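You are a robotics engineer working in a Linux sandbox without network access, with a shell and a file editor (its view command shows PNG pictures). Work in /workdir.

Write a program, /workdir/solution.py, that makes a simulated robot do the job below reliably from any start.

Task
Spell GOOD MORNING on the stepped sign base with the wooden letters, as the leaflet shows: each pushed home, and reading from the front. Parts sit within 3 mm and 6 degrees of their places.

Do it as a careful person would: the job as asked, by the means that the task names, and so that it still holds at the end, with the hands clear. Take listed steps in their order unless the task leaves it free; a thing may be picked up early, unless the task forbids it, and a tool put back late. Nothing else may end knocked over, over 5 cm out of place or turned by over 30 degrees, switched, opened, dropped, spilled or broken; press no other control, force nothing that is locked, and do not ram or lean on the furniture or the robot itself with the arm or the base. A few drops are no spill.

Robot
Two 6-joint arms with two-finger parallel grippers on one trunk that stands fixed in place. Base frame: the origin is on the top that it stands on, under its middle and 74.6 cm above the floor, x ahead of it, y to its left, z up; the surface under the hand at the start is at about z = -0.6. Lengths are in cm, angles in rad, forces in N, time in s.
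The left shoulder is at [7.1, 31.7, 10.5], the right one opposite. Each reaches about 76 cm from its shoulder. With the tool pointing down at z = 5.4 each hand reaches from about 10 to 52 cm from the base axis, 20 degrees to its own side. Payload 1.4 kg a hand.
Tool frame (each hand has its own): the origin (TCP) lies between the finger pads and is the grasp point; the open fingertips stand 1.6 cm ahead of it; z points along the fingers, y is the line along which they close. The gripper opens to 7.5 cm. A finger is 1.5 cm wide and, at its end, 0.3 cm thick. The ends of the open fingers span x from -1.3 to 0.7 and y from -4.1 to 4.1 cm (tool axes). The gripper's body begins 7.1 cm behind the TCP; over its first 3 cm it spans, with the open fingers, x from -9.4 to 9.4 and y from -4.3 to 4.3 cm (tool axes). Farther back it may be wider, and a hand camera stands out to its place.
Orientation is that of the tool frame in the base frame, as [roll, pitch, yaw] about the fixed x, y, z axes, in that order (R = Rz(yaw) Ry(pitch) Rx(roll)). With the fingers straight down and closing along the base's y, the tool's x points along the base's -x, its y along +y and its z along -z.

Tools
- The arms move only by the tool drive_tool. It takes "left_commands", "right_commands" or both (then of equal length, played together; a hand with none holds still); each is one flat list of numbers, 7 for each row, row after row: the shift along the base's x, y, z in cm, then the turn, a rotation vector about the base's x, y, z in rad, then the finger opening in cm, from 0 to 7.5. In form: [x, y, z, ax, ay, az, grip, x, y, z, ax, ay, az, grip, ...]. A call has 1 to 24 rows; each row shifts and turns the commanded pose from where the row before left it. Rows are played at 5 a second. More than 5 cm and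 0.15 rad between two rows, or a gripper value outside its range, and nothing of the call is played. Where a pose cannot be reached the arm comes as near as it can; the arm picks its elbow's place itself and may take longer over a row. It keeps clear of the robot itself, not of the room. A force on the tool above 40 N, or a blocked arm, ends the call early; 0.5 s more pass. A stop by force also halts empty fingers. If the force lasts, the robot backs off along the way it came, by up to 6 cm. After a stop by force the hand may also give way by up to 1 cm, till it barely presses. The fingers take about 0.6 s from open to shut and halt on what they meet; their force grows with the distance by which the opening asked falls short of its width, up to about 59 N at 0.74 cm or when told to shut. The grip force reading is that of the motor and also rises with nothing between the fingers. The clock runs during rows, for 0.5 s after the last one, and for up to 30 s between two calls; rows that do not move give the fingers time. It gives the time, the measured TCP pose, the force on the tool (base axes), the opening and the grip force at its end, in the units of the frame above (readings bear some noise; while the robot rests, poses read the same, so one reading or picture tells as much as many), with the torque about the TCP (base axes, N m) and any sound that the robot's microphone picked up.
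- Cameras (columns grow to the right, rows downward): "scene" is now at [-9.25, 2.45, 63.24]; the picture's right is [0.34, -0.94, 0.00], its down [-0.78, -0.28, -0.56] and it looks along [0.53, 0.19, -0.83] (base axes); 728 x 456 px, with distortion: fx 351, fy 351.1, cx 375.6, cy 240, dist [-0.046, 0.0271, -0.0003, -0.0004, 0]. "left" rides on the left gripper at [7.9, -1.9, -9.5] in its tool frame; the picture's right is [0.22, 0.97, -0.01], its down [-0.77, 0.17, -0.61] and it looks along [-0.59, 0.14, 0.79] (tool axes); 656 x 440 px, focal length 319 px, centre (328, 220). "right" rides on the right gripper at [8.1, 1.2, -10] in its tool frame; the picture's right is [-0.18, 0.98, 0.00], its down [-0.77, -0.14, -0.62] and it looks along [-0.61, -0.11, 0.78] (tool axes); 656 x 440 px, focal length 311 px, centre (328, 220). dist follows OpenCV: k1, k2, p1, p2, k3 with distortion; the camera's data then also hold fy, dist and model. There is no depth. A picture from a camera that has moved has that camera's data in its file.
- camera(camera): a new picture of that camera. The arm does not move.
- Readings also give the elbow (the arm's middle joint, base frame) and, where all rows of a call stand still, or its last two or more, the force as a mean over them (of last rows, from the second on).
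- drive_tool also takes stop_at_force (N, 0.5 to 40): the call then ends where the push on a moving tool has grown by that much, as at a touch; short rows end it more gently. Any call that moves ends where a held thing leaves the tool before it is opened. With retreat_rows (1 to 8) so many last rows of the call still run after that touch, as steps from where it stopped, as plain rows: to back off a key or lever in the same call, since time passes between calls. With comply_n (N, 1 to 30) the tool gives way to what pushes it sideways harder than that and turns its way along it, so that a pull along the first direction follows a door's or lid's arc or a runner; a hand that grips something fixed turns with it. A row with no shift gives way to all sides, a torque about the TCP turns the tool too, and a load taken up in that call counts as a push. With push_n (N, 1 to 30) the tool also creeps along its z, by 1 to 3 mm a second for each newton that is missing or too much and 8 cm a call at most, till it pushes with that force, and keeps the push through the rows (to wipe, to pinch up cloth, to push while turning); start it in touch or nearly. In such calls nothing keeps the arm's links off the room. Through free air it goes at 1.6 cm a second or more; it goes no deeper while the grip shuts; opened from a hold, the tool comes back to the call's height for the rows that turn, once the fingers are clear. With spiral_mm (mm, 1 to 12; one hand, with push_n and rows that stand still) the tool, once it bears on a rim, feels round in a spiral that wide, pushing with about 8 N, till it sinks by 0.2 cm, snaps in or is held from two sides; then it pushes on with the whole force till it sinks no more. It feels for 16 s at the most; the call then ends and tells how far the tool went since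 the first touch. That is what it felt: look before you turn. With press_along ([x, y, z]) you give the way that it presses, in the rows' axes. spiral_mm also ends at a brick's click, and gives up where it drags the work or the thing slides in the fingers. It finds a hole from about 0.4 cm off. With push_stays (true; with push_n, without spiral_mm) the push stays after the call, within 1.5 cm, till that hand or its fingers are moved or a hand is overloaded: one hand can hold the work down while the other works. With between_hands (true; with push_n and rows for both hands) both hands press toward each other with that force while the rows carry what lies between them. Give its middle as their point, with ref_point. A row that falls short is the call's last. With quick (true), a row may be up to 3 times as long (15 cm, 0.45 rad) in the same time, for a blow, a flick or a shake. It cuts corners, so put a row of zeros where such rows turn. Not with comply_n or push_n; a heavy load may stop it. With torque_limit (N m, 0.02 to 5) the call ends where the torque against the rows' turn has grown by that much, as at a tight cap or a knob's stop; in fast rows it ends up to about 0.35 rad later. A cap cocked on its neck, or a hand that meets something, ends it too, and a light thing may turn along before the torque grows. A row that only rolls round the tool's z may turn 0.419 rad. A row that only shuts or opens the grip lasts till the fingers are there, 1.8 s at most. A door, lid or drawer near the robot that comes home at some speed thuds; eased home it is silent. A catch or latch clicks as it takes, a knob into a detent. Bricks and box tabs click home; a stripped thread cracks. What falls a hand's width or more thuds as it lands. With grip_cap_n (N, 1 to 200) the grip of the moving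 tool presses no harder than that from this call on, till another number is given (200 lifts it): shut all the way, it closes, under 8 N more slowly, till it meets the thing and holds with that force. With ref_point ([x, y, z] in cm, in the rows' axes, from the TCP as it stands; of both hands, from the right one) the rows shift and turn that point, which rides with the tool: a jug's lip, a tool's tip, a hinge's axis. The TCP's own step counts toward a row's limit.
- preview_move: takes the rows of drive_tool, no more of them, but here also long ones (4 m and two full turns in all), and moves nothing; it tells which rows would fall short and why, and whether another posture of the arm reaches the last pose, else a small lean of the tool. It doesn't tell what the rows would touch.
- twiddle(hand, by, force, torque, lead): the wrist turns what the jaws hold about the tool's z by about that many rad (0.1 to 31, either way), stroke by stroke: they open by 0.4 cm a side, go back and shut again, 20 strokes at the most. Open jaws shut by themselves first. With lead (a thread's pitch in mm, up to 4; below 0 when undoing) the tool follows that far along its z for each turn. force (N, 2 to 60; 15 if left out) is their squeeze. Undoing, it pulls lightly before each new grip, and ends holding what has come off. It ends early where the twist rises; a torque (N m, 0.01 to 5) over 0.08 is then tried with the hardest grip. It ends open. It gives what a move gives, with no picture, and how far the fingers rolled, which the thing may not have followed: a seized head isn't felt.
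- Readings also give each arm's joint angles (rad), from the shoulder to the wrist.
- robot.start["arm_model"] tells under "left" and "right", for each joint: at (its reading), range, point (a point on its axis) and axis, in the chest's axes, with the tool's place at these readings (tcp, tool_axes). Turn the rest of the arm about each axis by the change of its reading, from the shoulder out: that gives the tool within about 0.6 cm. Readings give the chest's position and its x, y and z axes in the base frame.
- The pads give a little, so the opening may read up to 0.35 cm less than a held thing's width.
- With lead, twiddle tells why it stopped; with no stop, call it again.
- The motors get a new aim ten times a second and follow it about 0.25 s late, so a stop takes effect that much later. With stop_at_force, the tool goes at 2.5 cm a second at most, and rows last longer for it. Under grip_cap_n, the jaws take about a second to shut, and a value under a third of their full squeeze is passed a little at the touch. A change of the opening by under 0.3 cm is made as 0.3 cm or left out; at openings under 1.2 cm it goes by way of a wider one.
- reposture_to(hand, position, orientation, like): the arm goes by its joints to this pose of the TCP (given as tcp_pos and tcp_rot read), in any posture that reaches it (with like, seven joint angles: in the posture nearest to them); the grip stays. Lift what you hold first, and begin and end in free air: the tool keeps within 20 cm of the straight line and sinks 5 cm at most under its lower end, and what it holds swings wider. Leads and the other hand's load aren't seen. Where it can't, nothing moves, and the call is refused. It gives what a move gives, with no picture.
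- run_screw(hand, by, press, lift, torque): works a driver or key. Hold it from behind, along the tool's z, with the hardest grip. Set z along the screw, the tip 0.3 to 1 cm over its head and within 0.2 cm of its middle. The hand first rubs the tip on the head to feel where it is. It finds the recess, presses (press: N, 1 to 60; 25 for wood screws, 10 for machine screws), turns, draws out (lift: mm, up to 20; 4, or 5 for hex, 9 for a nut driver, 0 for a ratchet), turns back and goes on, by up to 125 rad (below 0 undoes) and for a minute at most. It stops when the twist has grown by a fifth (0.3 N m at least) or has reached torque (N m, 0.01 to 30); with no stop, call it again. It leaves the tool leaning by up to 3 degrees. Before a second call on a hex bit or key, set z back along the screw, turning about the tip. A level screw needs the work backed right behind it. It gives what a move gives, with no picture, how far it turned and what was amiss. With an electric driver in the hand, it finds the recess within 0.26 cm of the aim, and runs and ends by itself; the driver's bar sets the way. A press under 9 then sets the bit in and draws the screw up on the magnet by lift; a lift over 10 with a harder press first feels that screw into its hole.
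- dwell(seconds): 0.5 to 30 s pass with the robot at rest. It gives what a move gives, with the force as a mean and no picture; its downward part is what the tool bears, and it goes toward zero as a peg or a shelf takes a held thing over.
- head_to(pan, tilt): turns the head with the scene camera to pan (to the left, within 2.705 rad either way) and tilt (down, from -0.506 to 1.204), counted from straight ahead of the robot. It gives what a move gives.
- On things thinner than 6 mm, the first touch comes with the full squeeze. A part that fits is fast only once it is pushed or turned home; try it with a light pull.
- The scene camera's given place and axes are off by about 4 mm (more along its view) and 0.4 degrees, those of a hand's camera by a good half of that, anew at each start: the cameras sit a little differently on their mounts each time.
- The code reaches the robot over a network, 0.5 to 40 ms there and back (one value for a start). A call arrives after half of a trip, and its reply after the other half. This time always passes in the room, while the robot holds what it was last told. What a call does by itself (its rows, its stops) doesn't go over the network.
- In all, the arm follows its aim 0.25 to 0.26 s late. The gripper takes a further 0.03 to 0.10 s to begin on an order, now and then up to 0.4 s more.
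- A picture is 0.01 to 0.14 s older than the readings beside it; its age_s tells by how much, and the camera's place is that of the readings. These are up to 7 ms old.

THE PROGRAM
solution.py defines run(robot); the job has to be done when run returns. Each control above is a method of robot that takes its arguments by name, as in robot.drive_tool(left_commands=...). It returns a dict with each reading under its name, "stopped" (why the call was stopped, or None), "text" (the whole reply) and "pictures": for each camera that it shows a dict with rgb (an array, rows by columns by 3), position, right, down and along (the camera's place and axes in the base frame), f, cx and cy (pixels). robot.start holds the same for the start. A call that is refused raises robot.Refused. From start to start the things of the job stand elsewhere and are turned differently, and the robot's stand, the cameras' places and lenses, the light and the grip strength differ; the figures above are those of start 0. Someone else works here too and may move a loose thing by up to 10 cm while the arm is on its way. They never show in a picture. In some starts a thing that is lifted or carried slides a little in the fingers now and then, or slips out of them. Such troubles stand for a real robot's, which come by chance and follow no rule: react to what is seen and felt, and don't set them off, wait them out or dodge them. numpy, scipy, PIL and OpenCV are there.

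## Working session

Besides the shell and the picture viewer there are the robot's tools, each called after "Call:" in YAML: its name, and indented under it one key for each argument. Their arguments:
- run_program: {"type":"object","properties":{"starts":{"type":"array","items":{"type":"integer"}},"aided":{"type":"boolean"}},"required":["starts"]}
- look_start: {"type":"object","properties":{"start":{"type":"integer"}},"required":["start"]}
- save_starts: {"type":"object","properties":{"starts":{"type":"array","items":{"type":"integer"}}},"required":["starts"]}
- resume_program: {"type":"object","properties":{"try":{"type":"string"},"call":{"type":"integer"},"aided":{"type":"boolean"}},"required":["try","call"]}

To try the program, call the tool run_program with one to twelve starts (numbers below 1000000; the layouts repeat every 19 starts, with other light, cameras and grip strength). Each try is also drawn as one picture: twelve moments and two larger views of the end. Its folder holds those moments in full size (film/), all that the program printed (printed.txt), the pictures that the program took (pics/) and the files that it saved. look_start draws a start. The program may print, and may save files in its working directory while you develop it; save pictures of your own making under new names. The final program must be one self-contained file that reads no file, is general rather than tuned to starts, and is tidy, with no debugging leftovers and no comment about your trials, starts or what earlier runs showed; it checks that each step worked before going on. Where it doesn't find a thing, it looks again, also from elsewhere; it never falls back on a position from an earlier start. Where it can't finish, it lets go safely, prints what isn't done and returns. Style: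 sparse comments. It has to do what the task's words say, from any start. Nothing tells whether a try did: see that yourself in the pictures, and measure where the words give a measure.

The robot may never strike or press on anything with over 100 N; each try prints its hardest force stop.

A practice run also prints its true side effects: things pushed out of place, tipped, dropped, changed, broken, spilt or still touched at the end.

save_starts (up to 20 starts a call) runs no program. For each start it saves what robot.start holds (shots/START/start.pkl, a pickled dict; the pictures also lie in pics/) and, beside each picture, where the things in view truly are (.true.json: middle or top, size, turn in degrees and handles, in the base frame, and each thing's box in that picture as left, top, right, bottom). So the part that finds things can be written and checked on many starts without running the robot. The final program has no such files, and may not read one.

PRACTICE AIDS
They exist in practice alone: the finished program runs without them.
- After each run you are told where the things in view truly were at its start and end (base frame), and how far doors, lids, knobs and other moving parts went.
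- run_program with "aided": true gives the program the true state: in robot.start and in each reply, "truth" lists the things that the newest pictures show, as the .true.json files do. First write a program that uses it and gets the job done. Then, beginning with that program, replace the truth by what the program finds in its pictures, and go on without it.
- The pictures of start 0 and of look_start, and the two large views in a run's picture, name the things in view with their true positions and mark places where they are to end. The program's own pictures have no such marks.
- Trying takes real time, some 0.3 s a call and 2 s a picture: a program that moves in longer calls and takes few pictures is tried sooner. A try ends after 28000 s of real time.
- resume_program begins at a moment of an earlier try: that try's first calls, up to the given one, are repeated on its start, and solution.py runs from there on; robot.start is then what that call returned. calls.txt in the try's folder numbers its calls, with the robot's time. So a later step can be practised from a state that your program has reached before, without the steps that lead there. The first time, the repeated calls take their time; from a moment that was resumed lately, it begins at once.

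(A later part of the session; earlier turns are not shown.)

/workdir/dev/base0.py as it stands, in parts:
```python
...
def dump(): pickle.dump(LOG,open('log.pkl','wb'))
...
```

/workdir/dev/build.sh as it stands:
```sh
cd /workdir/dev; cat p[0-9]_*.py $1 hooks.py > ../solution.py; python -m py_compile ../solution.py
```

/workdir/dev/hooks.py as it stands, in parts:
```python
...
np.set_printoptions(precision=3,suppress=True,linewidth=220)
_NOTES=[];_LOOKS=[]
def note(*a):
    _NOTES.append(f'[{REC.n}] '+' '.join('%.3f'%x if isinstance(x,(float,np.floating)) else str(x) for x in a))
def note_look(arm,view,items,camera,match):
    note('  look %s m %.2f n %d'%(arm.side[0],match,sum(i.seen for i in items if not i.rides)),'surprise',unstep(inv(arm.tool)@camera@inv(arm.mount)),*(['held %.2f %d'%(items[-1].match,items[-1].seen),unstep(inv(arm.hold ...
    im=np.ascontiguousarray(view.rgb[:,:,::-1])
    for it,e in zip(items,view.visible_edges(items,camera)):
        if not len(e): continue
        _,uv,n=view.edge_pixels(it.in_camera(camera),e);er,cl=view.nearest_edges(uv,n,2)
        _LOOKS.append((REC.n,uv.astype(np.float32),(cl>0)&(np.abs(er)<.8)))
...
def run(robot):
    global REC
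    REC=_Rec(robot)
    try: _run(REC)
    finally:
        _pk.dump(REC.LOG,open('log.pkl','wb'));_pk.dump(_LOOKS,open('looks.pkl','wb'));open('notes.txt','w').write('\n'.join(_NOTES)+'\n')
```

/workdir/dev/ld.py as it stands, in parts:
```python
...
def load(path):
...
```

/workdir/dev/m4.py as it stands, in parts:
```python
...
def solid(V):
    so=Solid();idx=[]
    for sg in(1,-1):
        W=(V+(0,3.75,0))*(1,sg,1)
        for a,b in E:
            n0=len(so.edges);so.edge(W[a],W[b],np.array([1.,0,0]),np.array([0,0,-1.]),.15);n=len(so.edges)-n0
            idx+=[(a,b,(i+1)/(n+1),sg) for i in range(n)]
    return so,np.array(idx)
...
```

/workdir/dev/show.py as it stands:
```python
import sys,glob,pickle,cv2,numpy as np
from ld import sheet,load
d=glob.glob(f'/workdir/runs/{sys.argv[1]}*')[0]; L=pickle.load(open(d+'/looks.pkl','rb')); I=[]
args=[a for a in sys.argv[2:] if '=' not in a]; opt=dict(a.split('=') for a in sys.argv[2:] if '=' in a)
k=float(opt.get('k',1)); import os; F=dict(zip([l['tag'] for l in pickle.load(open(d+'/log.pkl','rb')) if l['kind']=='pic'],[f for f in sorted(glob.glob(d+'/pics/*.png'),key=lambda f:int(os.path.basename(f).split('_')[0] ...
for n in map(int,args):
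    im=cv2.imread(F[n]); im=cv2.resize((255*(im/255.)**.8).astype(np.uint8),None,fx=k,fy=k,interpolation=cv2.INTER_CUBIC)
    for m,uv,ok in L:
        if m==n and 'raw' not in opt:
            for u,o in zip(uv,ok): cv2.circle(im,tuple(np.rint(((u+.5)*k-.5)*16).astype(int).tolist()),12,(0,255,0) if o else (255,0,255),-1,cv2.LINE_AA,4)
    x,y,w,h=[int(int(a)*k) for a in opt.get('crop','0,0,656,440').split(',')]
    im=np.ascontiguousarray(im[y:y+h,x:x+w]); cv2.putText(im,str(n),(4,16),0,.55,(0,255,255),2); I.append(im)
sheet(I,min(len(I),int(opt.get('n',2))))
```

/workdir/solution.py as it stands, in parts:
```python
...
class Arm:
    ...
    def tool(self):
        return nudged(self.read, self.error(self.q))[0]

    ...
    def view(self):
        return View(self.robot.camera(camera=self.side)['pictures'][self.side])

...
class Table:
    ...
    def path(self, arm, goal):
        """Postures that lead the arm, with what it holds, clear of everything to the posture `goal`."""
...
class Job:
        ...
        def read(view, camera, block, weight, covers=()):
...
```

Call:
run_program:
  starts: [38,49]

```text
start 38: the program ran to its end; ended at 473 s after 331 calls; force stops 0; side effects: none; picture: runs/009_start38/film.png
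truly, at the start (base frame, cm): wooden n letter middle [31.4, 39.5, 3.2], turned 92.0 degrees; wooden o letter middle [14.9, 38.8, 3.2], turned -85.0 degrees; wooden r letter middle [35.5, -22.2, 3.2], turned 99.0 degrees; wooden g letter middle [31.0, 50.7, 3.2], turned -95.0 degrees; wooden m letter middle [22.7, 50.4, 3.2], turned 92.0 degrees; wooden i letter middle [27.3, -22.6, 3.2], turned -87.0 degrees; wooden o letter middle [27.1, -17.0, 3.2], turned 93.0 degrees; wooden d letter middle [43.8, -21.9, 3.2], turned -87.0 degrees; wooden o letter middle [14.5, 50.1, 3.2], turned -89.0 degrees; wooden n letter middle [43.6, -16.2, 3.2], turned -85.0 degrees; wooden g letter middle [44.1, -27.5, 3.2], turned -94.0 degrees; letter block middle [35.6, -22.2, 0.3], turned -87.0 degrees; wooden v letter middle [35.3, -16.6, 3.2], turned -87.0 degrees; wooden e letter middle [23.0, 44.8, 3.2], turned -88.0 degrees; letter block middle [23.0, 44.8, 0.3], turned -88.0 degrees; wooden a letter middle [31.2, 45.1, 3.2], turned -88.0 degrees
truly, at the end (base frame, cm): wooden n letter middle [31.7, 13.1, 3.8], turned -93.0 degrees; wooden o letter middle [32.3, 23.2, 3.8], turned 86.0 degrees; wooden r letter middle [32.0, 18.2, 3.8], turned -94.0 degrees; wooden g letter middle [37.8, 21.3, 8.8], turned -91.0 degrees; wooden m letter middle [32.6, 28.3, 3.8], turned 87.0 degrees; wooden i letter middle [31.4, 8.1, 3.8], turned -93.0 degrees; wooden o letter middle [36.8, 10.3, 8.1], turned 87.0 degrees; wooden d letter middle [36.5, 5.3, 8.1], turned -93.0 degrees; wooden o letter middle [37.0, 15.3, 8.1], turned 87.0 degrees; wooden n letter middle [31.1, 3.1, 3.8], turned -94.0 degrees; wooden g letter middle [30.8, -2.0, 3.8], turned -91.0 degrees; wooden e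 letter middle [23.0, 44.8, 3.2], turned -88.0 degrees; letter block middle [23.0, 44.8, 0.3], turned -88.0 degrees

start 49: the program ran to its end; ended at 224 s after 136 calls; force stops 1, the hardest at 72 N; side effects: greeting d10 is still touched; picture: runs/009_start49/film.png
truly, at the start (base frame, cm): wooden n letter middle [41.0, -23.0, 3.6], turned 83.0 degrees; wooden r letter middle [55.1, -36.0, 3.6], turned 75.0 degrees; wooden g letter middle [40.2, -28.3, 3.6], turned -97.0 degrees; wooden m letter middle [33.8, 43.2, 3.6], turned 81.0 degrees; wooden i letter middle [24.2, 33.8, 3.6], turned -101.0 degrees; wooden o letter middle [39.8, 31.2, 3.6], turned -91.0 degrees; wooden d letter middle [41.6, 41.9, 3.6], turned 79.0 degrees; wooden o letter middle [56.7, -25.3, 3.6], turned 90.0 degrees; wooden n letter middle [48.0, -29.5, 3.6], turned -98.0 degrees; wooden g letter middle [55.9, -30.6, 3.6], turned 82.0 degrees; wooden a letter middle [40.7, 36.5, 3.6], turned -99.0 degrees; wooden e letter middle [32.9, 37.8, 3.6], turned -99.0 degrees; letter block middle [32.9, 37.8, 0.8], turned -99.0 degrees; stepped sign base middle [38.3, 4.7, 3.1], turned -110.0 degrees; leaflet middle [64.6, 11.6, 13.1], turned -87.0 degrees; letter block middle [48.0, -29.5, 0.8], turned -98.0 degrees
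truly, at the end (base frame, cm): wooden n letter middle [41.2, -22.9, 3.6], turned 83.0 degrees; wooden o letter middle [41.6, 6.0, 8.3], turned -110.0 degrees; wooden r letter middle [55.2, -36.0, 3.6], turned 74.0 degrees; wooden g letter middle [43.2, 10.6, 8.3], turned -110.0 degrees; wooden m letter middle [33.7, 43.2, 3.6], turned 81.0 degrees; wooden d letter middle [37.8, -4.4, 9.1], turned -104.0 degrees; wooden o letter middle [40.0, 1.5, 8.3], turned 70.0 degrees; wooden n letter middle [48.2, -29.5, 3.6], turned -99.0 degrees; wooden g letter middle [56.0, -30.7, 3.6], turned 81.0 degrees; stepped sign base middle [38.3, 4.7, 3.1], turned -110.0 degrees; wooden v letter middle [49.0, -24.1, 3.6], turned -99.0 degrees; letter block middle [48.2, -29.5, 0.8], turned -99.0 degrees; leaflet middle [64.6, 11.6, 13.1], turned -87.0 degrees; wooden e letter middle [32.9, 37.8, 3.6], turned -99.0 degrees; letter block middle [32.9, 37.8, 0.8], turned -99.0 degrees
the left arm was stopped: stopped in row 21 (left hand): the force on the tool passed its limit at 72 N (the readings are from after the stop); the commanded pose is now the measured one
```

```bash
cd /workdir; grep -v "look\|path" runs/009_start38/notes.txt | cut -c1-150 | head -150
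```

```text
[7] scale 0.985 height -1.053 [array([34.639, 13.526, -1.637]), array([ 36.029, -22.048,  -1.527]), array([23.888, 45.899, -1.532])]
[10] read NDGVr.OI. [0.25 0.19 0.15 0.48 0.15 0.9  0.09 0.41 0.95]
[14] read GAnME.O.O [0.15 0.35 0.24 0.14 0.17 0.22 0.03 0.22 0.  ]
[16] read GAnME.O.O [0.34 0.77 0.24 0.52 0.41 0.79 0.15 0.89 0.15]
[16] choose N [8.955 4.917 5.56  5.008]
[16] choose M [4.073]
[16] choose R [8.524]
[16] choose D [5.154]
[16] choose O [5.134 4.095 4.1   5.097 4.126 4.129 5.166 4.126 4.13 ]
[16] choose G [8.58  4.047 4.981 7.399]
[16] choose I [5.758]
[16] CARRY G left w 1.4 axis [-0.  0. -1.] from 2 0 to 0 0 0
[21] pick off [ 0.063 -0.047 -0.293  0.002  0.005  0.004]
[22] closed 1.310
[23] hold [ 0.007 -0.009 -0.163  0.006  0.005  0.002]
[28] hover off [-0.195 -0.094  1.572 -0.022  0.009 -0.003]
[30] hover off [-0.097  0.036  1.793 -0.008  0.001  0.001]
[32] hover off [-0.068 -0.108  1.759 -0.005  0.001  0.003]
[34] hover off [ 0.071 -0.015  1.709  0.013  0.002  0.004]
[36] entered [ 0.131  0.122  0.77   0.008  0.    -0.003] [-0.3 -0.2  1.6]
[38] pushed [ 0.24   0.154  0.903  0.029 -0.008 -0.007] [ 0.1  0.6 13.6]
[40] pushed [ 0.306  0.21   1.087  0.067 -0.017 -0.008] [-2.7  2.8 21.9]
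[42] pushed [ 0.425  0.315  1.434  0.101 -0.028 -0.009] [-6.2  4.5 32. ]
[46] seat [0. 0. 0. 0. 0. 0.]
[46] CARRY O left w 1.4 axis [-0.  0. -1.] from 2 6 to 0 1 1
[50] pick off [ 0.039 -0.109 -0.13   0.006 -0.001  0.003]
[51] closed 1.300
[52] hold [-0.062 -0.107 -0.037 -0.004  0.002 -0.005]
[58] hover off [ 0.152 -0.022  1.84   0.009  0.003  0.005]
[60] hover off [0.068 0.082 1.67  0.015 0.002 0.001]
[62] hover off [-0.09  -0.065  1.743 -0.     0.008 -0.006]
[64] hover off [-0.037  0.052  1.612  0.008  0.003  0.003]
[66] entered [-0.003 -0.024  0.401 -0.001  0.001 -0.001] [ 2.8 -0.9  1.7]
[68] pushed [-0.036  0.017 -0.365 -0.018  0.004 -0.003] [ 0.8 -1.4  8.1]
[72] seat [ 0.01   0.01   0.003 -0.001  0.002 -0.004]
[72] CARRY O left w 1.4 axis [ 0.435  0.    -0.9  ] from 1 6 to 0 2 0
[76] pick off [ 0.246 -0.241  0.534  0.001  0.015  0.003]
[78] pick off [ 0.029 -0.25   0.232  0.002  0.004  0.004]
[80] pick off [-0.03   0.127 -0.184 -0.    -0.006  0.001]
[82] pick off [-0.037  0.127 -0.184 -0.    -0.007  0.   ]
[84] closed 1.310
[85] hold [ 0.011  0.002 -0.253 -0.008  0.006  0.   ]
[90] hover off [-0.164 -0.047  1.744 -0.007  0.005 -0.002]
[92] hover off [-0.087  0.077  1.885 -0.001  0.003  0.005]
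[94] hover off [-0.01   0.013  1.786  0.006  0.002  0.006]
[96] entered [-0.037 -0.01   0.878  0.004 -0.001  0.001] [-0.2 -0.1  0.7]
[98] pushed [ 0.091  0.042  0.055  0.027 -0.014  0.001] [ 0.1  1.8 10.5]
[102] seat [ 0.005  0.015  0.034 -0.002  0.006 -0.001]
[102] CARRY D right w 1.4 axis [-0.435  0.    -0.9  ] from 1 1 to 0 3 0
[109] pick off [-0.129 -0.034 -0.267  0.003 -0.004 -0.001]
[110] closed 1.300
[111] hold [ 0.064  0.027 -0.133 -0.003 -0.     0.001]
[116] hover off [ 0.248 -0.159  1.626 -0.004 -0.01  -0.   ]
[118] hover off [-0.073 -0.035  2.117  0.003  0.002  0.002]
[120] entered [ 0.006 -0.047  0.522  0.    -0.001 -0.   ] [2.  0.6 0.7]
[122] pushed [-0.031  0.003  0.11   0.014  0.022  0.002] [1.9 1.  7.6]
[126] seat [-0.017 -0.009  0.032 -0.009 -0.004  0.01 ]
[126] CARRY M left w 1.4 axis [ 0.149 -0.    -0.989] from 2 3 to 0 4 0
[132] pick off [ 0.039  0.141 -0.105  0.003 -0.001  0.002]
[134] pick off [ 0.06   0.142  0.035  0.006 -0.004  0.003]
[136] pick off [ 0.015 -0.034  0.192  0.003  0.002  0.004]
[137] closed 1.300
[138] hold [-0.029 -0.049  0.186  0.006  0.    -0.001]
[143] hover off [-0.037  0.022  2.179  0.     0.001  0.005]
[145] entered [ 0.046 -0.017  0.387  0.     0.002 -0.004] [-0.3 -0.1  0.6]
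[147] pushed [-0.05   0.006 -0.07  -0.005  0.008 -0.002] [ 1.2  1.9 13.2]
[151] seat [-0.021  0.031 -0.014  0.004 -0.002  0.005]
[151] CARRY O left w 1.4 axis [-0.  0. -1.] from 2 8 to 0 5 1
[155] pick off [ 0.194  0.094  0.065 -0.001  0.003 -0.001]
[156] closed 1.300
[157] hold [-0.183  0.039  0.122  0.009  0.006 -0.001]
[163] hover off [-0.047 -0.036  2.31  -0.004  0.012  0.009]
[165] entered [-0.026  0.014  0.421  0.006  0.004 -0.003] [ 0.4 -0.2 -0.6]
[167] pushed [-0.055 -0.097 -0.047  0.    -0.001  0.   ] [ 0.9 -0.3 13.3]
[171] seat [-0.002 -0.03   0.02   0.007 -0.002 -0.003]
[171] CARRY R right w 1.4 axis [-0.149  0.    -0.989] from 1 4 to 0 10 0
[178] pick off [ 0.151  0.002 -0.089 -0.     0.002  0.   ]
[179] closed 1.310
[180] hold [-0.169  0.018  0.116 -0.001  0.006 -0.003]
[186] hover off [ 0.104 -0.151  1.725 -0.016  0.011  0.01 ]
[188] hover off [-0.05   0.063  1.978 -0.006  0.019  0.007]
[190] entered [-0.129  0.176  0.797  0.005  0.005 -0.   ] [0.7 0.1 0.4]
[192] pushed [-0.173  0.169 -0.129  0.005  0.     0.001] [2.1 2.6 9. ]
[196] seat [-0.02  -0.025  0.001 -0.007  0.003  0.007]
[196] CARRY R left w 1.4 axis [ 0.149  0.    -0.989] from 0 10 to 0 6 0
[203] pick off [ 0.049  0.099  0.042 -0.001 -0.002  0.004]
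[204] closed 1.310
[205] hold [ 0.065  0.007 -0.015 -0.012 -0.006 -0.002]
[210] hover off [ 0.038  0.093  2.06   0.     0.002 -0.   ]
[212] hover off [ 0.028 -0.007  1.723  0.001  0.004  0.01 ]
[214] entered [ 0.049  0.09   0.576  0.006 -0.004  0.002] [-0.6 -0.3  2. ]
[216] pushed [ 0.095  0.153 -0.188  0.005 -0.004  0.004] [ 1.8 -0.6 12.5]
[220] seat [-0.033  0.005 -0.009  0.    -0.01  -0.01 ]
[220] CARRY N left w 1.4 axis [ 0.149  0.    -0.989] from 2 2 to 0 7 0
[225] pick off [ 0.209 -0.098 -0.07   0.012  0.001 -0.002]
[226] closed 1.280
[227] hold [ 0.136  0.023  0.21  -0.012 -0.002 -0.001]
[233] hover off [-0.007 -0.078  2.075  0.002 -0.003 -0.007]
[235] entered [ 0.048  0.046  0.564 -0.    -0.001 -0.007] [ 0.7 -0.1  0.2]
[237] pushed [ 0.024  0.233 -0.144  0.019  0.009  0.01 ] [ 0.4 -2.3 12.1]
[241] seat [-0.014  0.065  0.011  0.008  0.001 -0.004]
[241] CARRY I right w 1.4 axis [-0.296  0.    -0.955] from 1 7 to 0 8 0
[248] pick off [-0.041  0.115 -0.18   0.003 -0.003 -0.002]
[249] closed 1.260
[250] hold [-0.035  0.072 -0.039 -0.001 -0.011  0.002]
[255] hover off [ 0.143 -0.124  1.769 -0.003 -0.005 -0.001]
[257] hover off [ 0.102 -0.049  1.677  0.007 -0.002  0.001]
[259] hover off [-0.121  0.025  1.966  0.002  0.011  0.003]
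[261] hover off [-0.162  0.106  2.053  0.002  0.01   0.001]
[264] entered [-0.053  0.086  0.978  0.     0.003  0.002] [0.3 1.5 1.4]
[266] pushed [-0.07   0.116 -0.079  0.006  0.015 -0.001] [-3.1 -4.1  4.5]
[270] seat [-0.008  0.016 -0.006  0.007  0.008  0.003]
[270] CARRY N right w 1.4 axis [-0.296  0.    -0.955] from 1 0 to 0 9 0
[274] pick off [-0.162  0.115 -0.374  0.008 -0.002  0.004]
[275] closed 1.280
[276] hold [ 0.121  0.036 -0.347 -0.005 -0.007  0.004]
[281] hover off [ 0.209 -0.342  1.926 -0.012  0.     0.016]
[283] hover off [-0.039 -0.061  1.915 -0.003  0.008  0.004]
[285] entered [-0.077  0.13   1.429  0.01   0.01  -0.001] [1.  0.9 4.1]
[288] hover off [-0.07   0.211  2.439  0.007  0.005 -0.002]
[290] hover off [ 0.15   0.057  1.736 -0.002 -0.006 -0.002]
[292] hover off [-0.004  0.067  1.754 -0.003 -0.001 -0.001]
[294] entered [ 0.044 -0.087  0.459  0.002 -0.005  0.001] [0.2 1.5 0.3]
[296] pushed [ 0.037 -0.064  0.041  0.005  0.    -0.002] [2.6 3.1 9.7]
[300] seat [ 0.016 -0.011  0.018  0.004  0.005 -0.003]
[300] CARRY G right w 1.4 axis [-0.296  0.    -0.955] from 1 2 to 0 10 0
[304] pick off [-0.104  0.205 -0.277  0.003 -0.001  0.002]
[306] pick off [ 0.021  0.173  0.198 -0.005 -0.002  0.004]
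[308] pick off [-0.007 -0.195  0.037  0.001 -0.001 -0.005]
[310] pick off [ 0.12  -0.102  0.039 -0.002  0.004 -0.   ]
[311] closed 1.310
[312] hold [ 0.016  0.115  0.16  -0.001  0.007  0.003]
[317] hover off [ 0.008 -0.267  2.496 -0.004  0.005  0.001]
[319] hover off [ 0.021 -0.194  1.792 -0.004 -0.     0.001]
[321] hover off [-0.048 -0.076  1.781 -0.001  0.003  0.002]
[323] entered [0.044 0.037 0.578 0.    0.005 0.002] [0.1 0.6 0.3]
[325] pushed [-0.043  0.006  0.046  0.006  0.011  0.004] [ 1.8  0.4 10.2]
[329] seat [ 0.002 -0.009  0.014 -0.003  0.005  0.042]
```

```bash
cd /workdir; grep "read\|scale\|CARRY" runs/009_start49/notes.txt | cut -c1-150; tail -32 runs/009_start49/notes.txt | cut -c1-170
```

```text
[7] scale 0.937 height -0.542 [array([38.523,  5.019, -1.922]), array([ 48.351, -29.071,  -1.725]), array([33.595, 38.157, -1.74 ])]
[10] read OgrVN.nG. [0.14 0.14 0.15 0.44 0.31 0.9  0.15 0.08 0.95]
[15] read dAOME.O.I [0.15 0.4  0.15 0.28 0.2  0.22 0.07 0.98 0.38]
[15] CARRY G right w 1.3 axis [-0.682  0.    -0.732] from 1 7 to 0 0 0
[41] CARRY O left w 1.3 axis [-0.296  0.    -0.955] from 2 6 to 0 1 1
[67] CARRY O right w 1.3 axis [-0.435  0.    -0.9  ] from 1 0 to 0 2 0
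[91] CARRY D left w 1.3 axis [ 0.296  0.    -0.955] from 2 0 to 0 3 0
[96]   look l m 0.84 n 475 surprise [ 0.111 -0.247 -0.205  0.003 -0.001  0.001]
[98]   look l m 0.76 n 542 surprise [ 0.119 -0.157  0.024 -0.001  0.005  0.003]
[98] pick off [ 0.087 -0.213 -0.323  0.007  0.005 -0.001]
[100]   look l m 0.74 n 546 surprise [ 0.021 -0.04  -0.001 -0.003 -0.001 -0.002]
[100] pick off [ 0.128 -0.048  0.111 -0.006 -0.001  0.001]
[101] closed 1.260
[102]   look l m 0.77 n 460 surprise [-0.018  0.01  -0.002  0.001 -0.001  0.001] held 0.70 79 [-0.052  0.016  0.004 -0.005  0.004 -0.003]
[102] hold [ 0.004  0.016  0.286 -0.005  0.008 -0.003]
[103] path margin 0.257
[106]   look l m 0.86 n 114 surprise [ 0.113 -0.169  0.11   0.005  0.001  0.005] held 0.67 99 [ 0.003 -0.022 -0.029 -0.003 -0.009  0.002]
[108]   look l m 0.86 n 151 surprise [ 0.087  0.12  -0.056 -0.002  0.001 -0.003] held 0.61 87 [-0.013 -0.018 -0.057  0.002 -0.008  0.003]
[108] hover off [-0.101  0.06   1.877 -0.    -0.01   0.006]
[110]   look l m 0.88 n 150 surprise [ 0.085  0.06   0.022  0.001  0.    -0.   ] held 0.67 88 [ 0.12   0.015 -0.002  0.002 -0.017  0.002]
[110] hover off [ 0.07   0.091  2.016  0.002 -0.023  0.008]
[112]   look l m 0.88 n 151 surprise [-0.018 -0.005 -0.03  -0.    -0.002 -0.002] held 0.70 88 [ 0.023 -0.001 -0.006  0.002 -0.004  0.002]
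[112] hover off [ 0.116  0.017  1.731  0.007 -0.006 -0.002]
[114]   look l m 0.84 n 159 surprise [-0.006 -0.021  0.006 -0.002  0.001  0.003] held 0.76 88 [-0.087 -0.003 -0.045 -0.    -0.006  0.002]
[114] hover off [-0.006 -0.06   1.621 -0.002 -0.007 -0.001]
[116] entered [-0.064  0.058  1.417  0.013 -0.001  0.002] [ 1.8 -0.7  5.9]
[119]   look l m 0.90 n 158 surprise [-0.019 -0.024  0.099  0.004  0.001  0.002] held 0.76 85 [ 0.029  0.001  0.005  0.    -0.009  0.001]
[119] hover off [ 0.125  0.303  1.476 -0.001 -0.003  0.003]
[121]   look l m 0.84 n 160 surprise [-0.075 -0.016  0.035  0.002 -0.005 -0.001] held 0.78 83 [ 0.039 -0.003 -0.003 -0.001 -0.006  0.002]
[121] hover off [-0.068 -0.083  1.65  -0.011 -0.011  0.008]
[123]   look l m 0.87 n 154 surprise [ 0.105  0.047 -0.104 -0.003  0.006 -0.001] held 0.78 95 [ 0.03   0.005 -0.004  0.001 -0.004  0.001]
[123] hover off [ 0.048  0.038  1.994  0.008 -0.002 -0.   ]
[125] entered [-0.144 -0.302  1.415  0.009 -0.002 -0.002] [ 1.8 -2.5  4.7]
[128]   look l m 0.90 n 155 surprise [-0.004  0.016  0.042 -0.    -0.    -0.   ] held 0.80 99 [-0.006  0.006  0.011  0.001  0.002 -0.001]
[128] hover off [ 0.198  0.291  1.882  0.012 -0.    -0.004]
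[130]   look l m 0.89 n 156 surprise [-0.082 -0.006  0.02   0.     0.001  0.   ] held 0.69 96 [-0.1   -0.012  0.182 -0.006  0.013 -0.003]
[130] hover off [ 0.054  0.207  2.095  0.004  0.013 -0.007]
[132]   look l m 0.82 n 167 surprise [ 0.024 -0.071 -0.054 -0.002  0.002  0.003] held 0.05 93 [ 0.04  -0.096  1.623 -0.     0.     0.001]
[132] hover off [-0.148 -0.539  4.103 -0.     0.01  -0.001]
```

```bash
cd /workdir/dev; sed -n '/^\[21\]/,/^\[46\] seat/p' ../runs/009_start38/notes.txt | grep look | cut -c1-170; python show.py 009_start38 23 34 38 42 46 crop=200,20,260,300 k=1.5 n=5; cp ../tmp/a.png ../tmp/b.png; python show.py 009_start49 114 123 128 130 132 crop=200,20,260,300 k=1.5 n=5; python - <<'E'
import cv2,numpy as np,pickle
cv2.imwrite('/workdir/tmp/a.png',np.vstack([cv2.imread(f'/workdir/tmp/{c}.png') for c in 'ba']))
L=pickle.load(open('/workdir/runs/009_start49/log.pkl','rb'))
for l in L:
    if l['kind']=='move' and l['n']>112:
        o=l['o'];print(l['n'],np.reshape(l['kw']['left_commands'],(-1,7)).sum(0).round(3),o['left_tcp_pos'],o['left_wrist_force'],o['left_opening'],o['left_joint angles'])
E
```

```text
[21]   look l m 0.79 n 936 surprise [ 0.016 -0.041 -0.054 -0.001  0.001  0.001]
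[23]   look l m 0.79 n 765 surprise [ 0.078 -0.002 -0.013  0.001 -0.     0.002] held 0.76 123 [ 0.037 -0.009  0.033  0.006 -0.     0.002]
[26]   look l m 0.88 n 227 surprise [-0.241 -0.39  -0.009 -0.013 -0.008  0.008] held 0.79 125 [0.013 0.002 0.023 0.003 0.001 0.002]
[28]   look l m 0.72 n 191 surprise [-0.015 -0.128  0.398 -0.02  -0.008  0.006] held 0.81 125 [ 0.007 -0.001  0.014  0.     0.     0.001]
[30]   look l m 0.79 n 187 surprise [-0.088 -0.021  0.167 -0.006  0.003 -0.004] held 0.82 125 [ 0.004  0.001  0.012 -0.     0.001  0.001]
[32]   look l m 0.77 n 193 surprise [ 0.036 -0.002 -0.029  0.001 -0.002 -0.001] held 0.81 125 [ 0.004  0.001  0.01  -0.     0.     0.001]
[34]   look l m 0.78 n 189 surprise [-0.041  0.108  0.004  0.01  -0.    -0.001] held 0.82 124 [ 0.003  0.001  0.009 -0.     0.001  0.   ]
[38]   look l m 0.83 n 189 surprise [ 0.018 -0.08  -0.277 -0.003  0.001  0.001] held 0.81 124 [-0.    -0.002 -0.003  0.     0.    -0.   ]
[40]   look l m 0.84 n 161 surprise [ 0.097  0.016 -0.293  0.01  -0.002  0.003] held 0.82 124 [ 0.002 -0.001  0.003 -0.    -0.    -0.   ]
[42]   look l m 0.86 n 165 surprise [ 0.054 -0.232 -0.908  0.025  0.009 -0.   ] held 0.81 125 [-0.011 -0.018  0.004 -0.003  0.003 -0.001]
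[46]   look l m 0.63 n 305 surprise [-0.036  0.091  0.521 -0.012  0.008 -0.001]
113 [ 0.049  0.069 -0.125  0.008  0.005  0.002  0.   ] [37.73, -4.27, 12.35] [0.1, 0.7, -0.7] 1.26 [0.829, 0.778, 0.0, 0.73, 1.459, 1.358, -1.051]
115 [ 0.033 -0.06  -0.107  0.006 -0.004  0.002  0.   ] [37.8, -4.3, 12.18] [-2.7, 1.9, -1.4] 1.26 [0.833, 0.784, 0.0, 0.728, 1.459, 1.374, -1.051]
116 [ 0.   0.  -1.1  0.   0.   0.   0. ] [37.78, -4.26, 12.16] [1.8, -0.7, 5.9] 1.26 [0.833, 0.756, 0.0, 0.777, 1.422, 1.372, -1.045]
117 [0.  0.  2.2 0.  0.  0.  0. ] [38.52, -4.97, 13.55] [-4.1, 4.2, -2.8] 1.26 [0.831, 0.808, 0.0, 0.632, 1.484, 1.372, -1.045]
118 [ 0.   0.  -0.7  0.   0.   0.   0. ] [38.05, -4.51, 12.3] [3.4, -2.8, 2.9] 1.26 [0.831, 0.808, 0.0, 0.679, 1.48, 1.372, -1.045]
120 [-0.253  0.215  0.383  0.002 -0.002 -0.003  0.   ] [37.87, -4.08, 12.48] [-3.0, 2.1, -3.3] 1.26 [0.829, 0.794, 0.0, 0.695, 1.485, 1.372, -1.045]
122 [-0.023 -0.128  0.074  0.006 -0.015 -0.007  0.   ] [37.74, -4.33, 12.77] [1.5, -2.3, 0.9] 1.26 [0.84, 0.792, 0.0, 0.689, 1.485, 1.386, -1.047]
124 [ 0.019  0.029 -0.495  0.005  0.007  0.     0.   ] [37.49, -4.12, 12.21] [-2.9, 2.5, -1.3] 1.26 [0.84, 0.784, 0.0, 0.726, 1.473, 1.386, -1.049]
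125 [ 0.   0.  -1.1  0.   0.   0.   0. ] [37.49, -4.03, 12.18] [1.8, -2.5, 4.7] 1.26 [0.84, 0.747, 0.0, 0.794, 1.424, 1.386, -1.047]
126 [0.  0.  2.2 0.  0.  0.  0. ] [38.21, -4.91, 13.81] [-2.1, 2.9, -2.0] 1.26 [0.84, 0.796, 0.0, 0.642, 1.487, 1.386, -1.049]
127 [ 0.   0.  -0.7  0.   0.   0.   0. ] [37.89, -4.54, 12.69] [2.7, -2.2, 0.6] 1.26 [0.84, 0.801, 0.0, 0.677, 1.484, 1.386, -1.049]
129 [-0.143  0.262 -0.087  0.004  0.011  0.004  0.   ] [37.89, -4.42, 12.66] [1.1, -1.9, 1.1] 1.26 [0.838, 0.799, 0.0, 0.681, 1.485, 1.386, -1.049]
131 [-0.109  0.073 -1.225 -0.016  0.011  0.011  0.   ] [37.47, -4.0, 12.24] [5.9, -7.5, 6.7] 1.26 [0.836, 0.749, 0.0, 0.787, 1.429, 1.379, -1.042]
133 [  0.361  -2.12  -11.754  -0.103   0.049   0.071   0.   ] [37.13, -5.95, 10.46] [-0.1, 0.8, 0.1] 1.26 [0.813, 0.607, 0.0, 1.119, 1.089, 1.236, -0.944]
```

View /workdir/tmp/a.png

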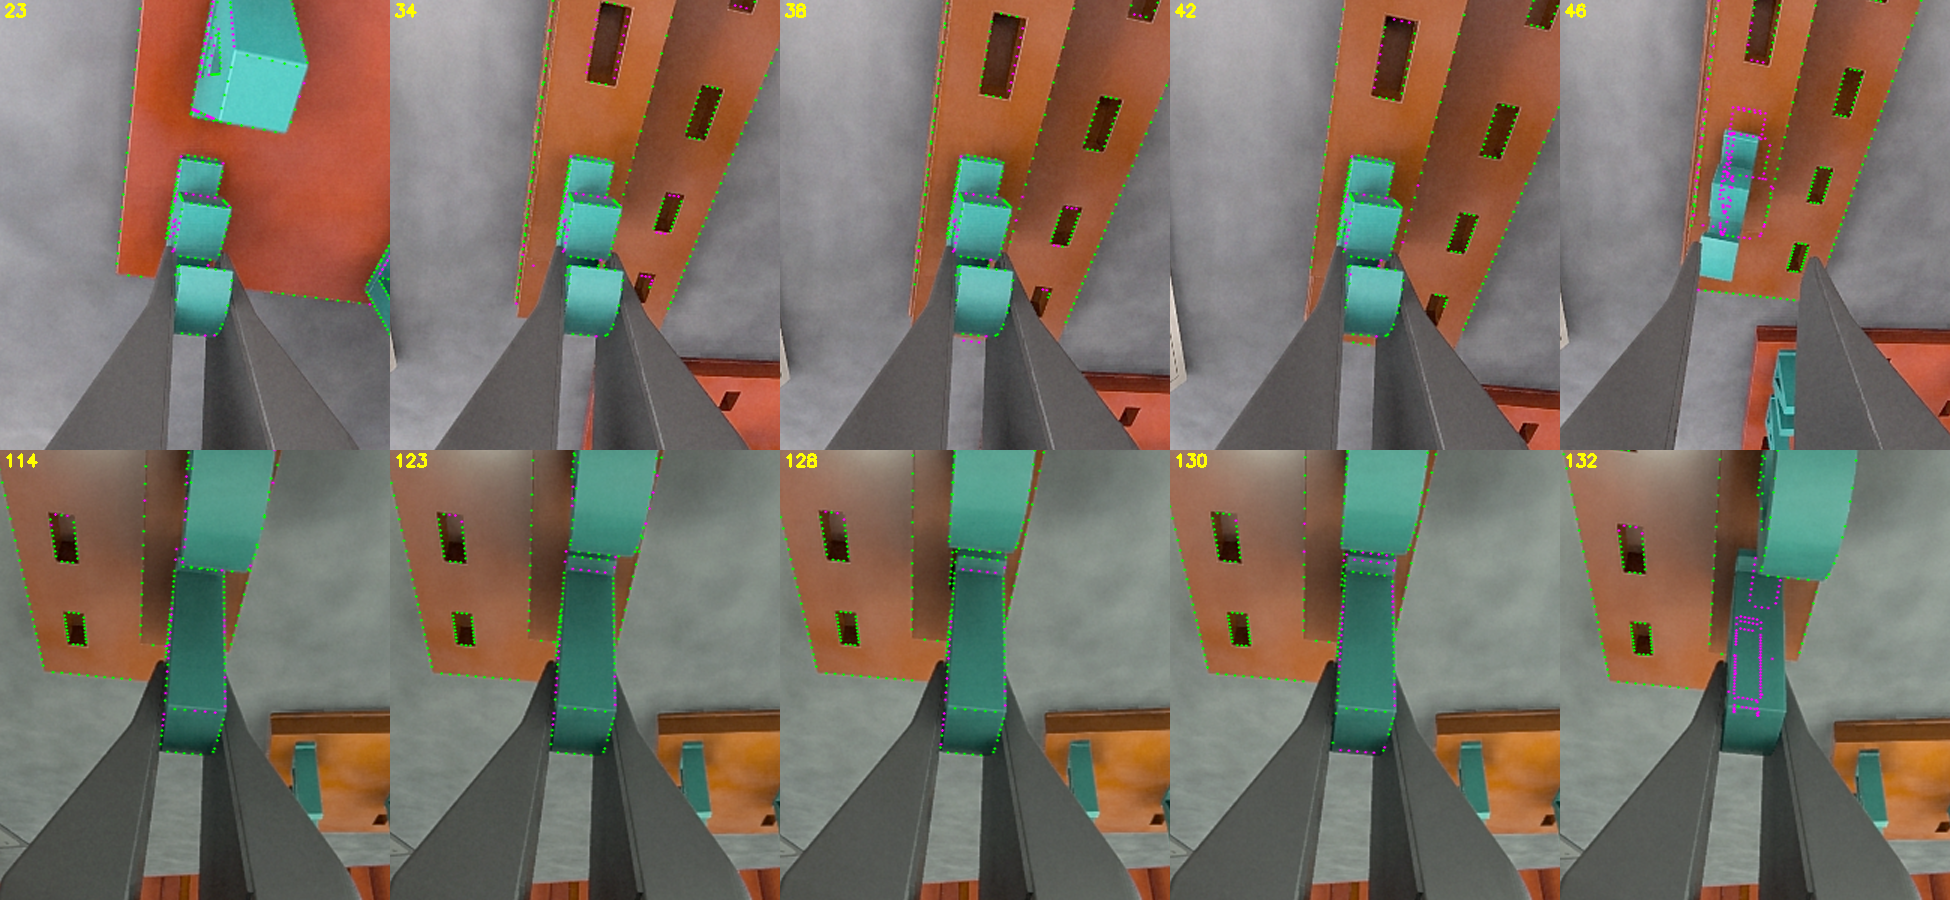

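```bash
cd /workdir/dev; python show.py 009_start38 26 34 crop=230,0,260,260 k=3.5 n=2 raw=1; cp ../tmp/a.png ../tmp/b.png;  python show.py 009_start38 26 34 crop=230,0,260,260 k=3.5 n=2; python - <<'E'
import cv2,numpy as np,pickle
cv2.imwrite('/workdir/tmp/a.png',np.vstack([cv2.imread(f'/workdir/tmp/{c}.png') for c in 'ba']))
E
```

```text
(no output)
```

View /workdir/tmp/a.png

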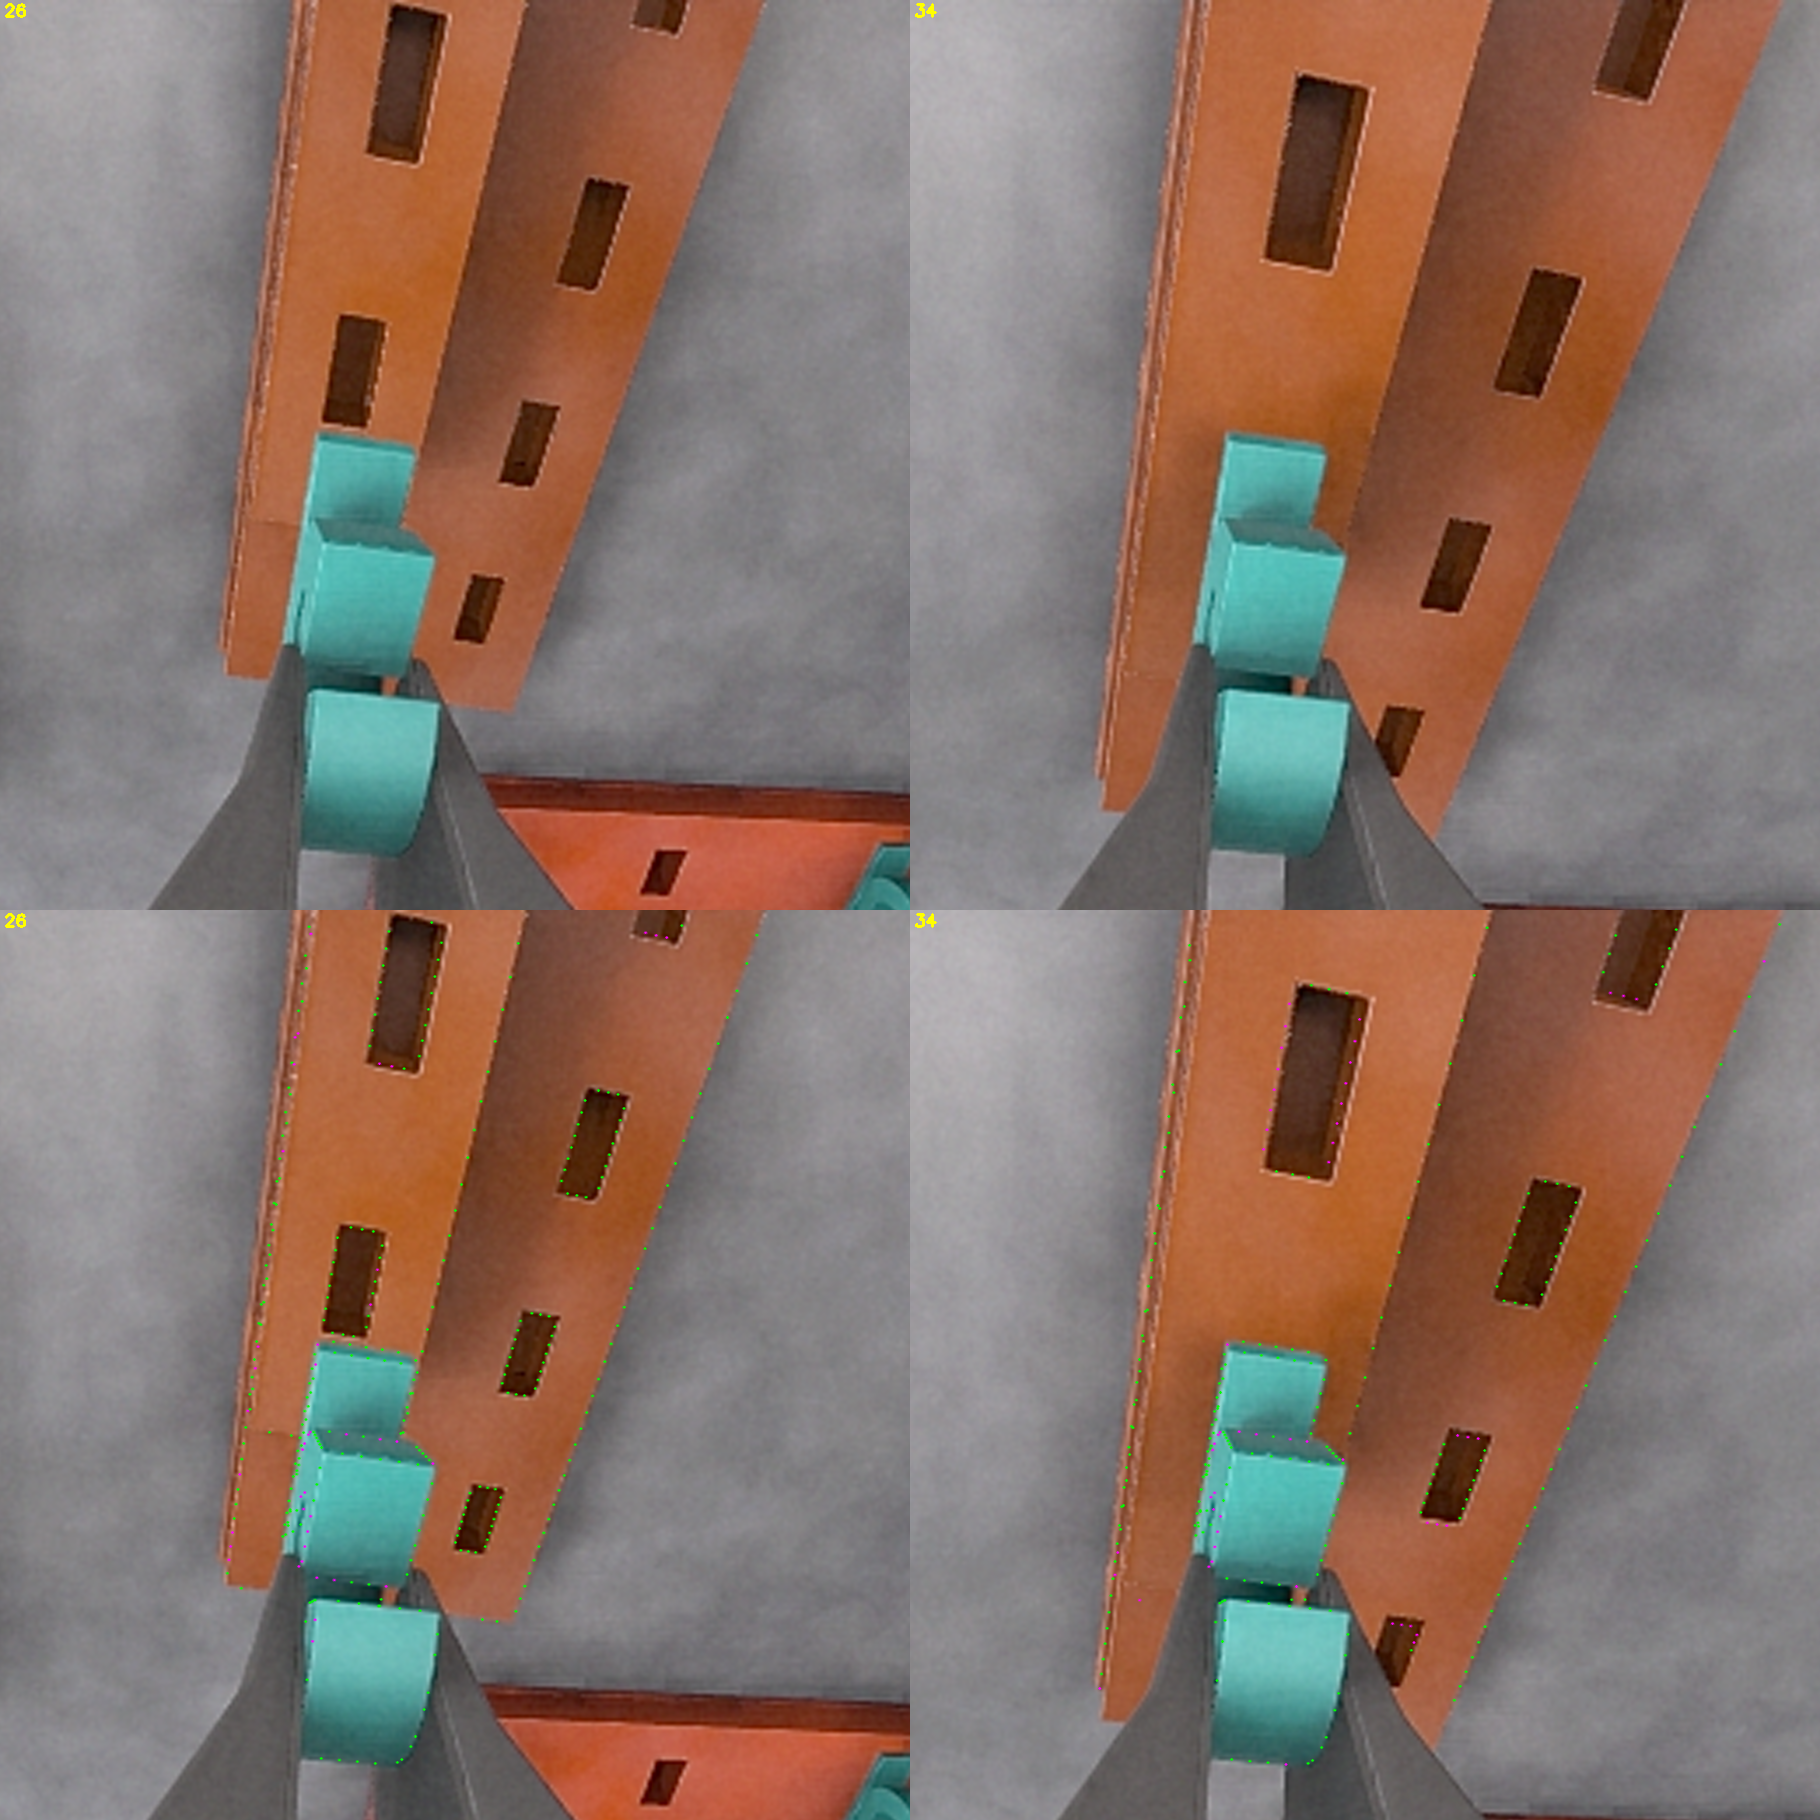

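```bash
cd /workdir/dev; python - <<'E'
s=open('hooks.py').read()
s=s.replace("    im=np.ascontiguousarray(view.rgb[:,:,::-1])\n","    _FITS.append(dict(n=REC.n,side=arm.side,expected=arm.tool@arm.mount,camera=camera,mount=arm.mount,read=arm.read,q=arm.q,opening=arm.opening,match=match,items=[(_name(i.solid),i.solid.scale,i.T,i.give,i.rides) for i in items]))\n")
s=s.replace("_NOTES=[];_LOOKS=[]\n","""_NOTES=[];_LOOKS=[];_FITS=[]
def _named(f,name):
    def g(*a):
        s=f(*a);s.name=name or a[0];return s
    return g
sign_solid=_named(sign_solid,'sign');block_solid=_named(block_solid,'block');letter_solid=_named(letter_solid,None)
def _name(s): return getattr(s,'name','cover')
""").replace("_pk.dump(_LOOKS,open('looks.pkl','wb'));","_pk.dump(_LOOKS,open('looks.pkl','wb'));_pk.dump(_FITS,open('fits.pkl','wb'));")
open('hooks.py','w').write(s)
E
cat > replay.py <<'E'
# replays a logged run with the solution.py saved in it (or the current one: second argument), with the current hooks
import sys,glob,os,pickle
os.environ['OPENBLAS_NUM_THREADS']='1'
from ld import *
d=glob.glob(f'/workdir/runs/{sys.argv[1]}*')[0]
src=open(sys.argv[2] if len(sys.argv)>2 else d+'/solution.py').read().split('# ---- dev hooks')[0]+open('/workdir/dev/hooks.py').read()
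L=pickle.load(open(d+'/log.pkl','rb')); P={p['tag']:p for p in load(d+'/log.pkl')}
class Fake:
    class Refused(Exception): pass
    start=L[0]['o']; n=0
    def __getattr__(s,name):
        def f(**kw):
            s.n+=1
            if s.n>=len(L): raise SystemExit('end of log')
            l=L[s.n]
            if (name=='camera')!=(l['kind']=='pic'): raise SystemExit(f'diverged at {s.n}')
            return dict(pictures={l['cam']:P[l['tag']]}) if name=='camera' else l['o']
        return f
os.makedirs('/workdir/tmp/replay',exist_ok=True);os.chdir('/workdir/tmp/replay')
G={};exec(compile(src,'solution','exec'),G)
try: G['run'](Fake())
finally:
    if not os.path.exists(d+'/fits.pkl'): os.system(f'cp fits.pkl {d}/')
E
time python replay.py 009_start38 & python replay.py 009_start49; python replay.py 007_start0; wait; ls -la ../runs/*/fits.pkl
```

```text
the left arm was stopped: stopped in row 21 (left hand): the force on the tool passed its limit at 72 N (the readings are from after the stop); the commanded pose is now the measured one
-rw-r--r-- 1 agent agent  63663 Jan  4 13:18 ../runs/007_start0/fits.pkl
-rw-r--r-- 1 agent agent 292147 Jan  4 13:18 ../runs/009_start38/fits.pkl
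-rw-r--r-- 1 agent agent  94347 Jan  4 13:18 ../runs/009_start49/fits.pkl
real	0m47.866s
user	0m46.767s
sys	0m0.636s
```

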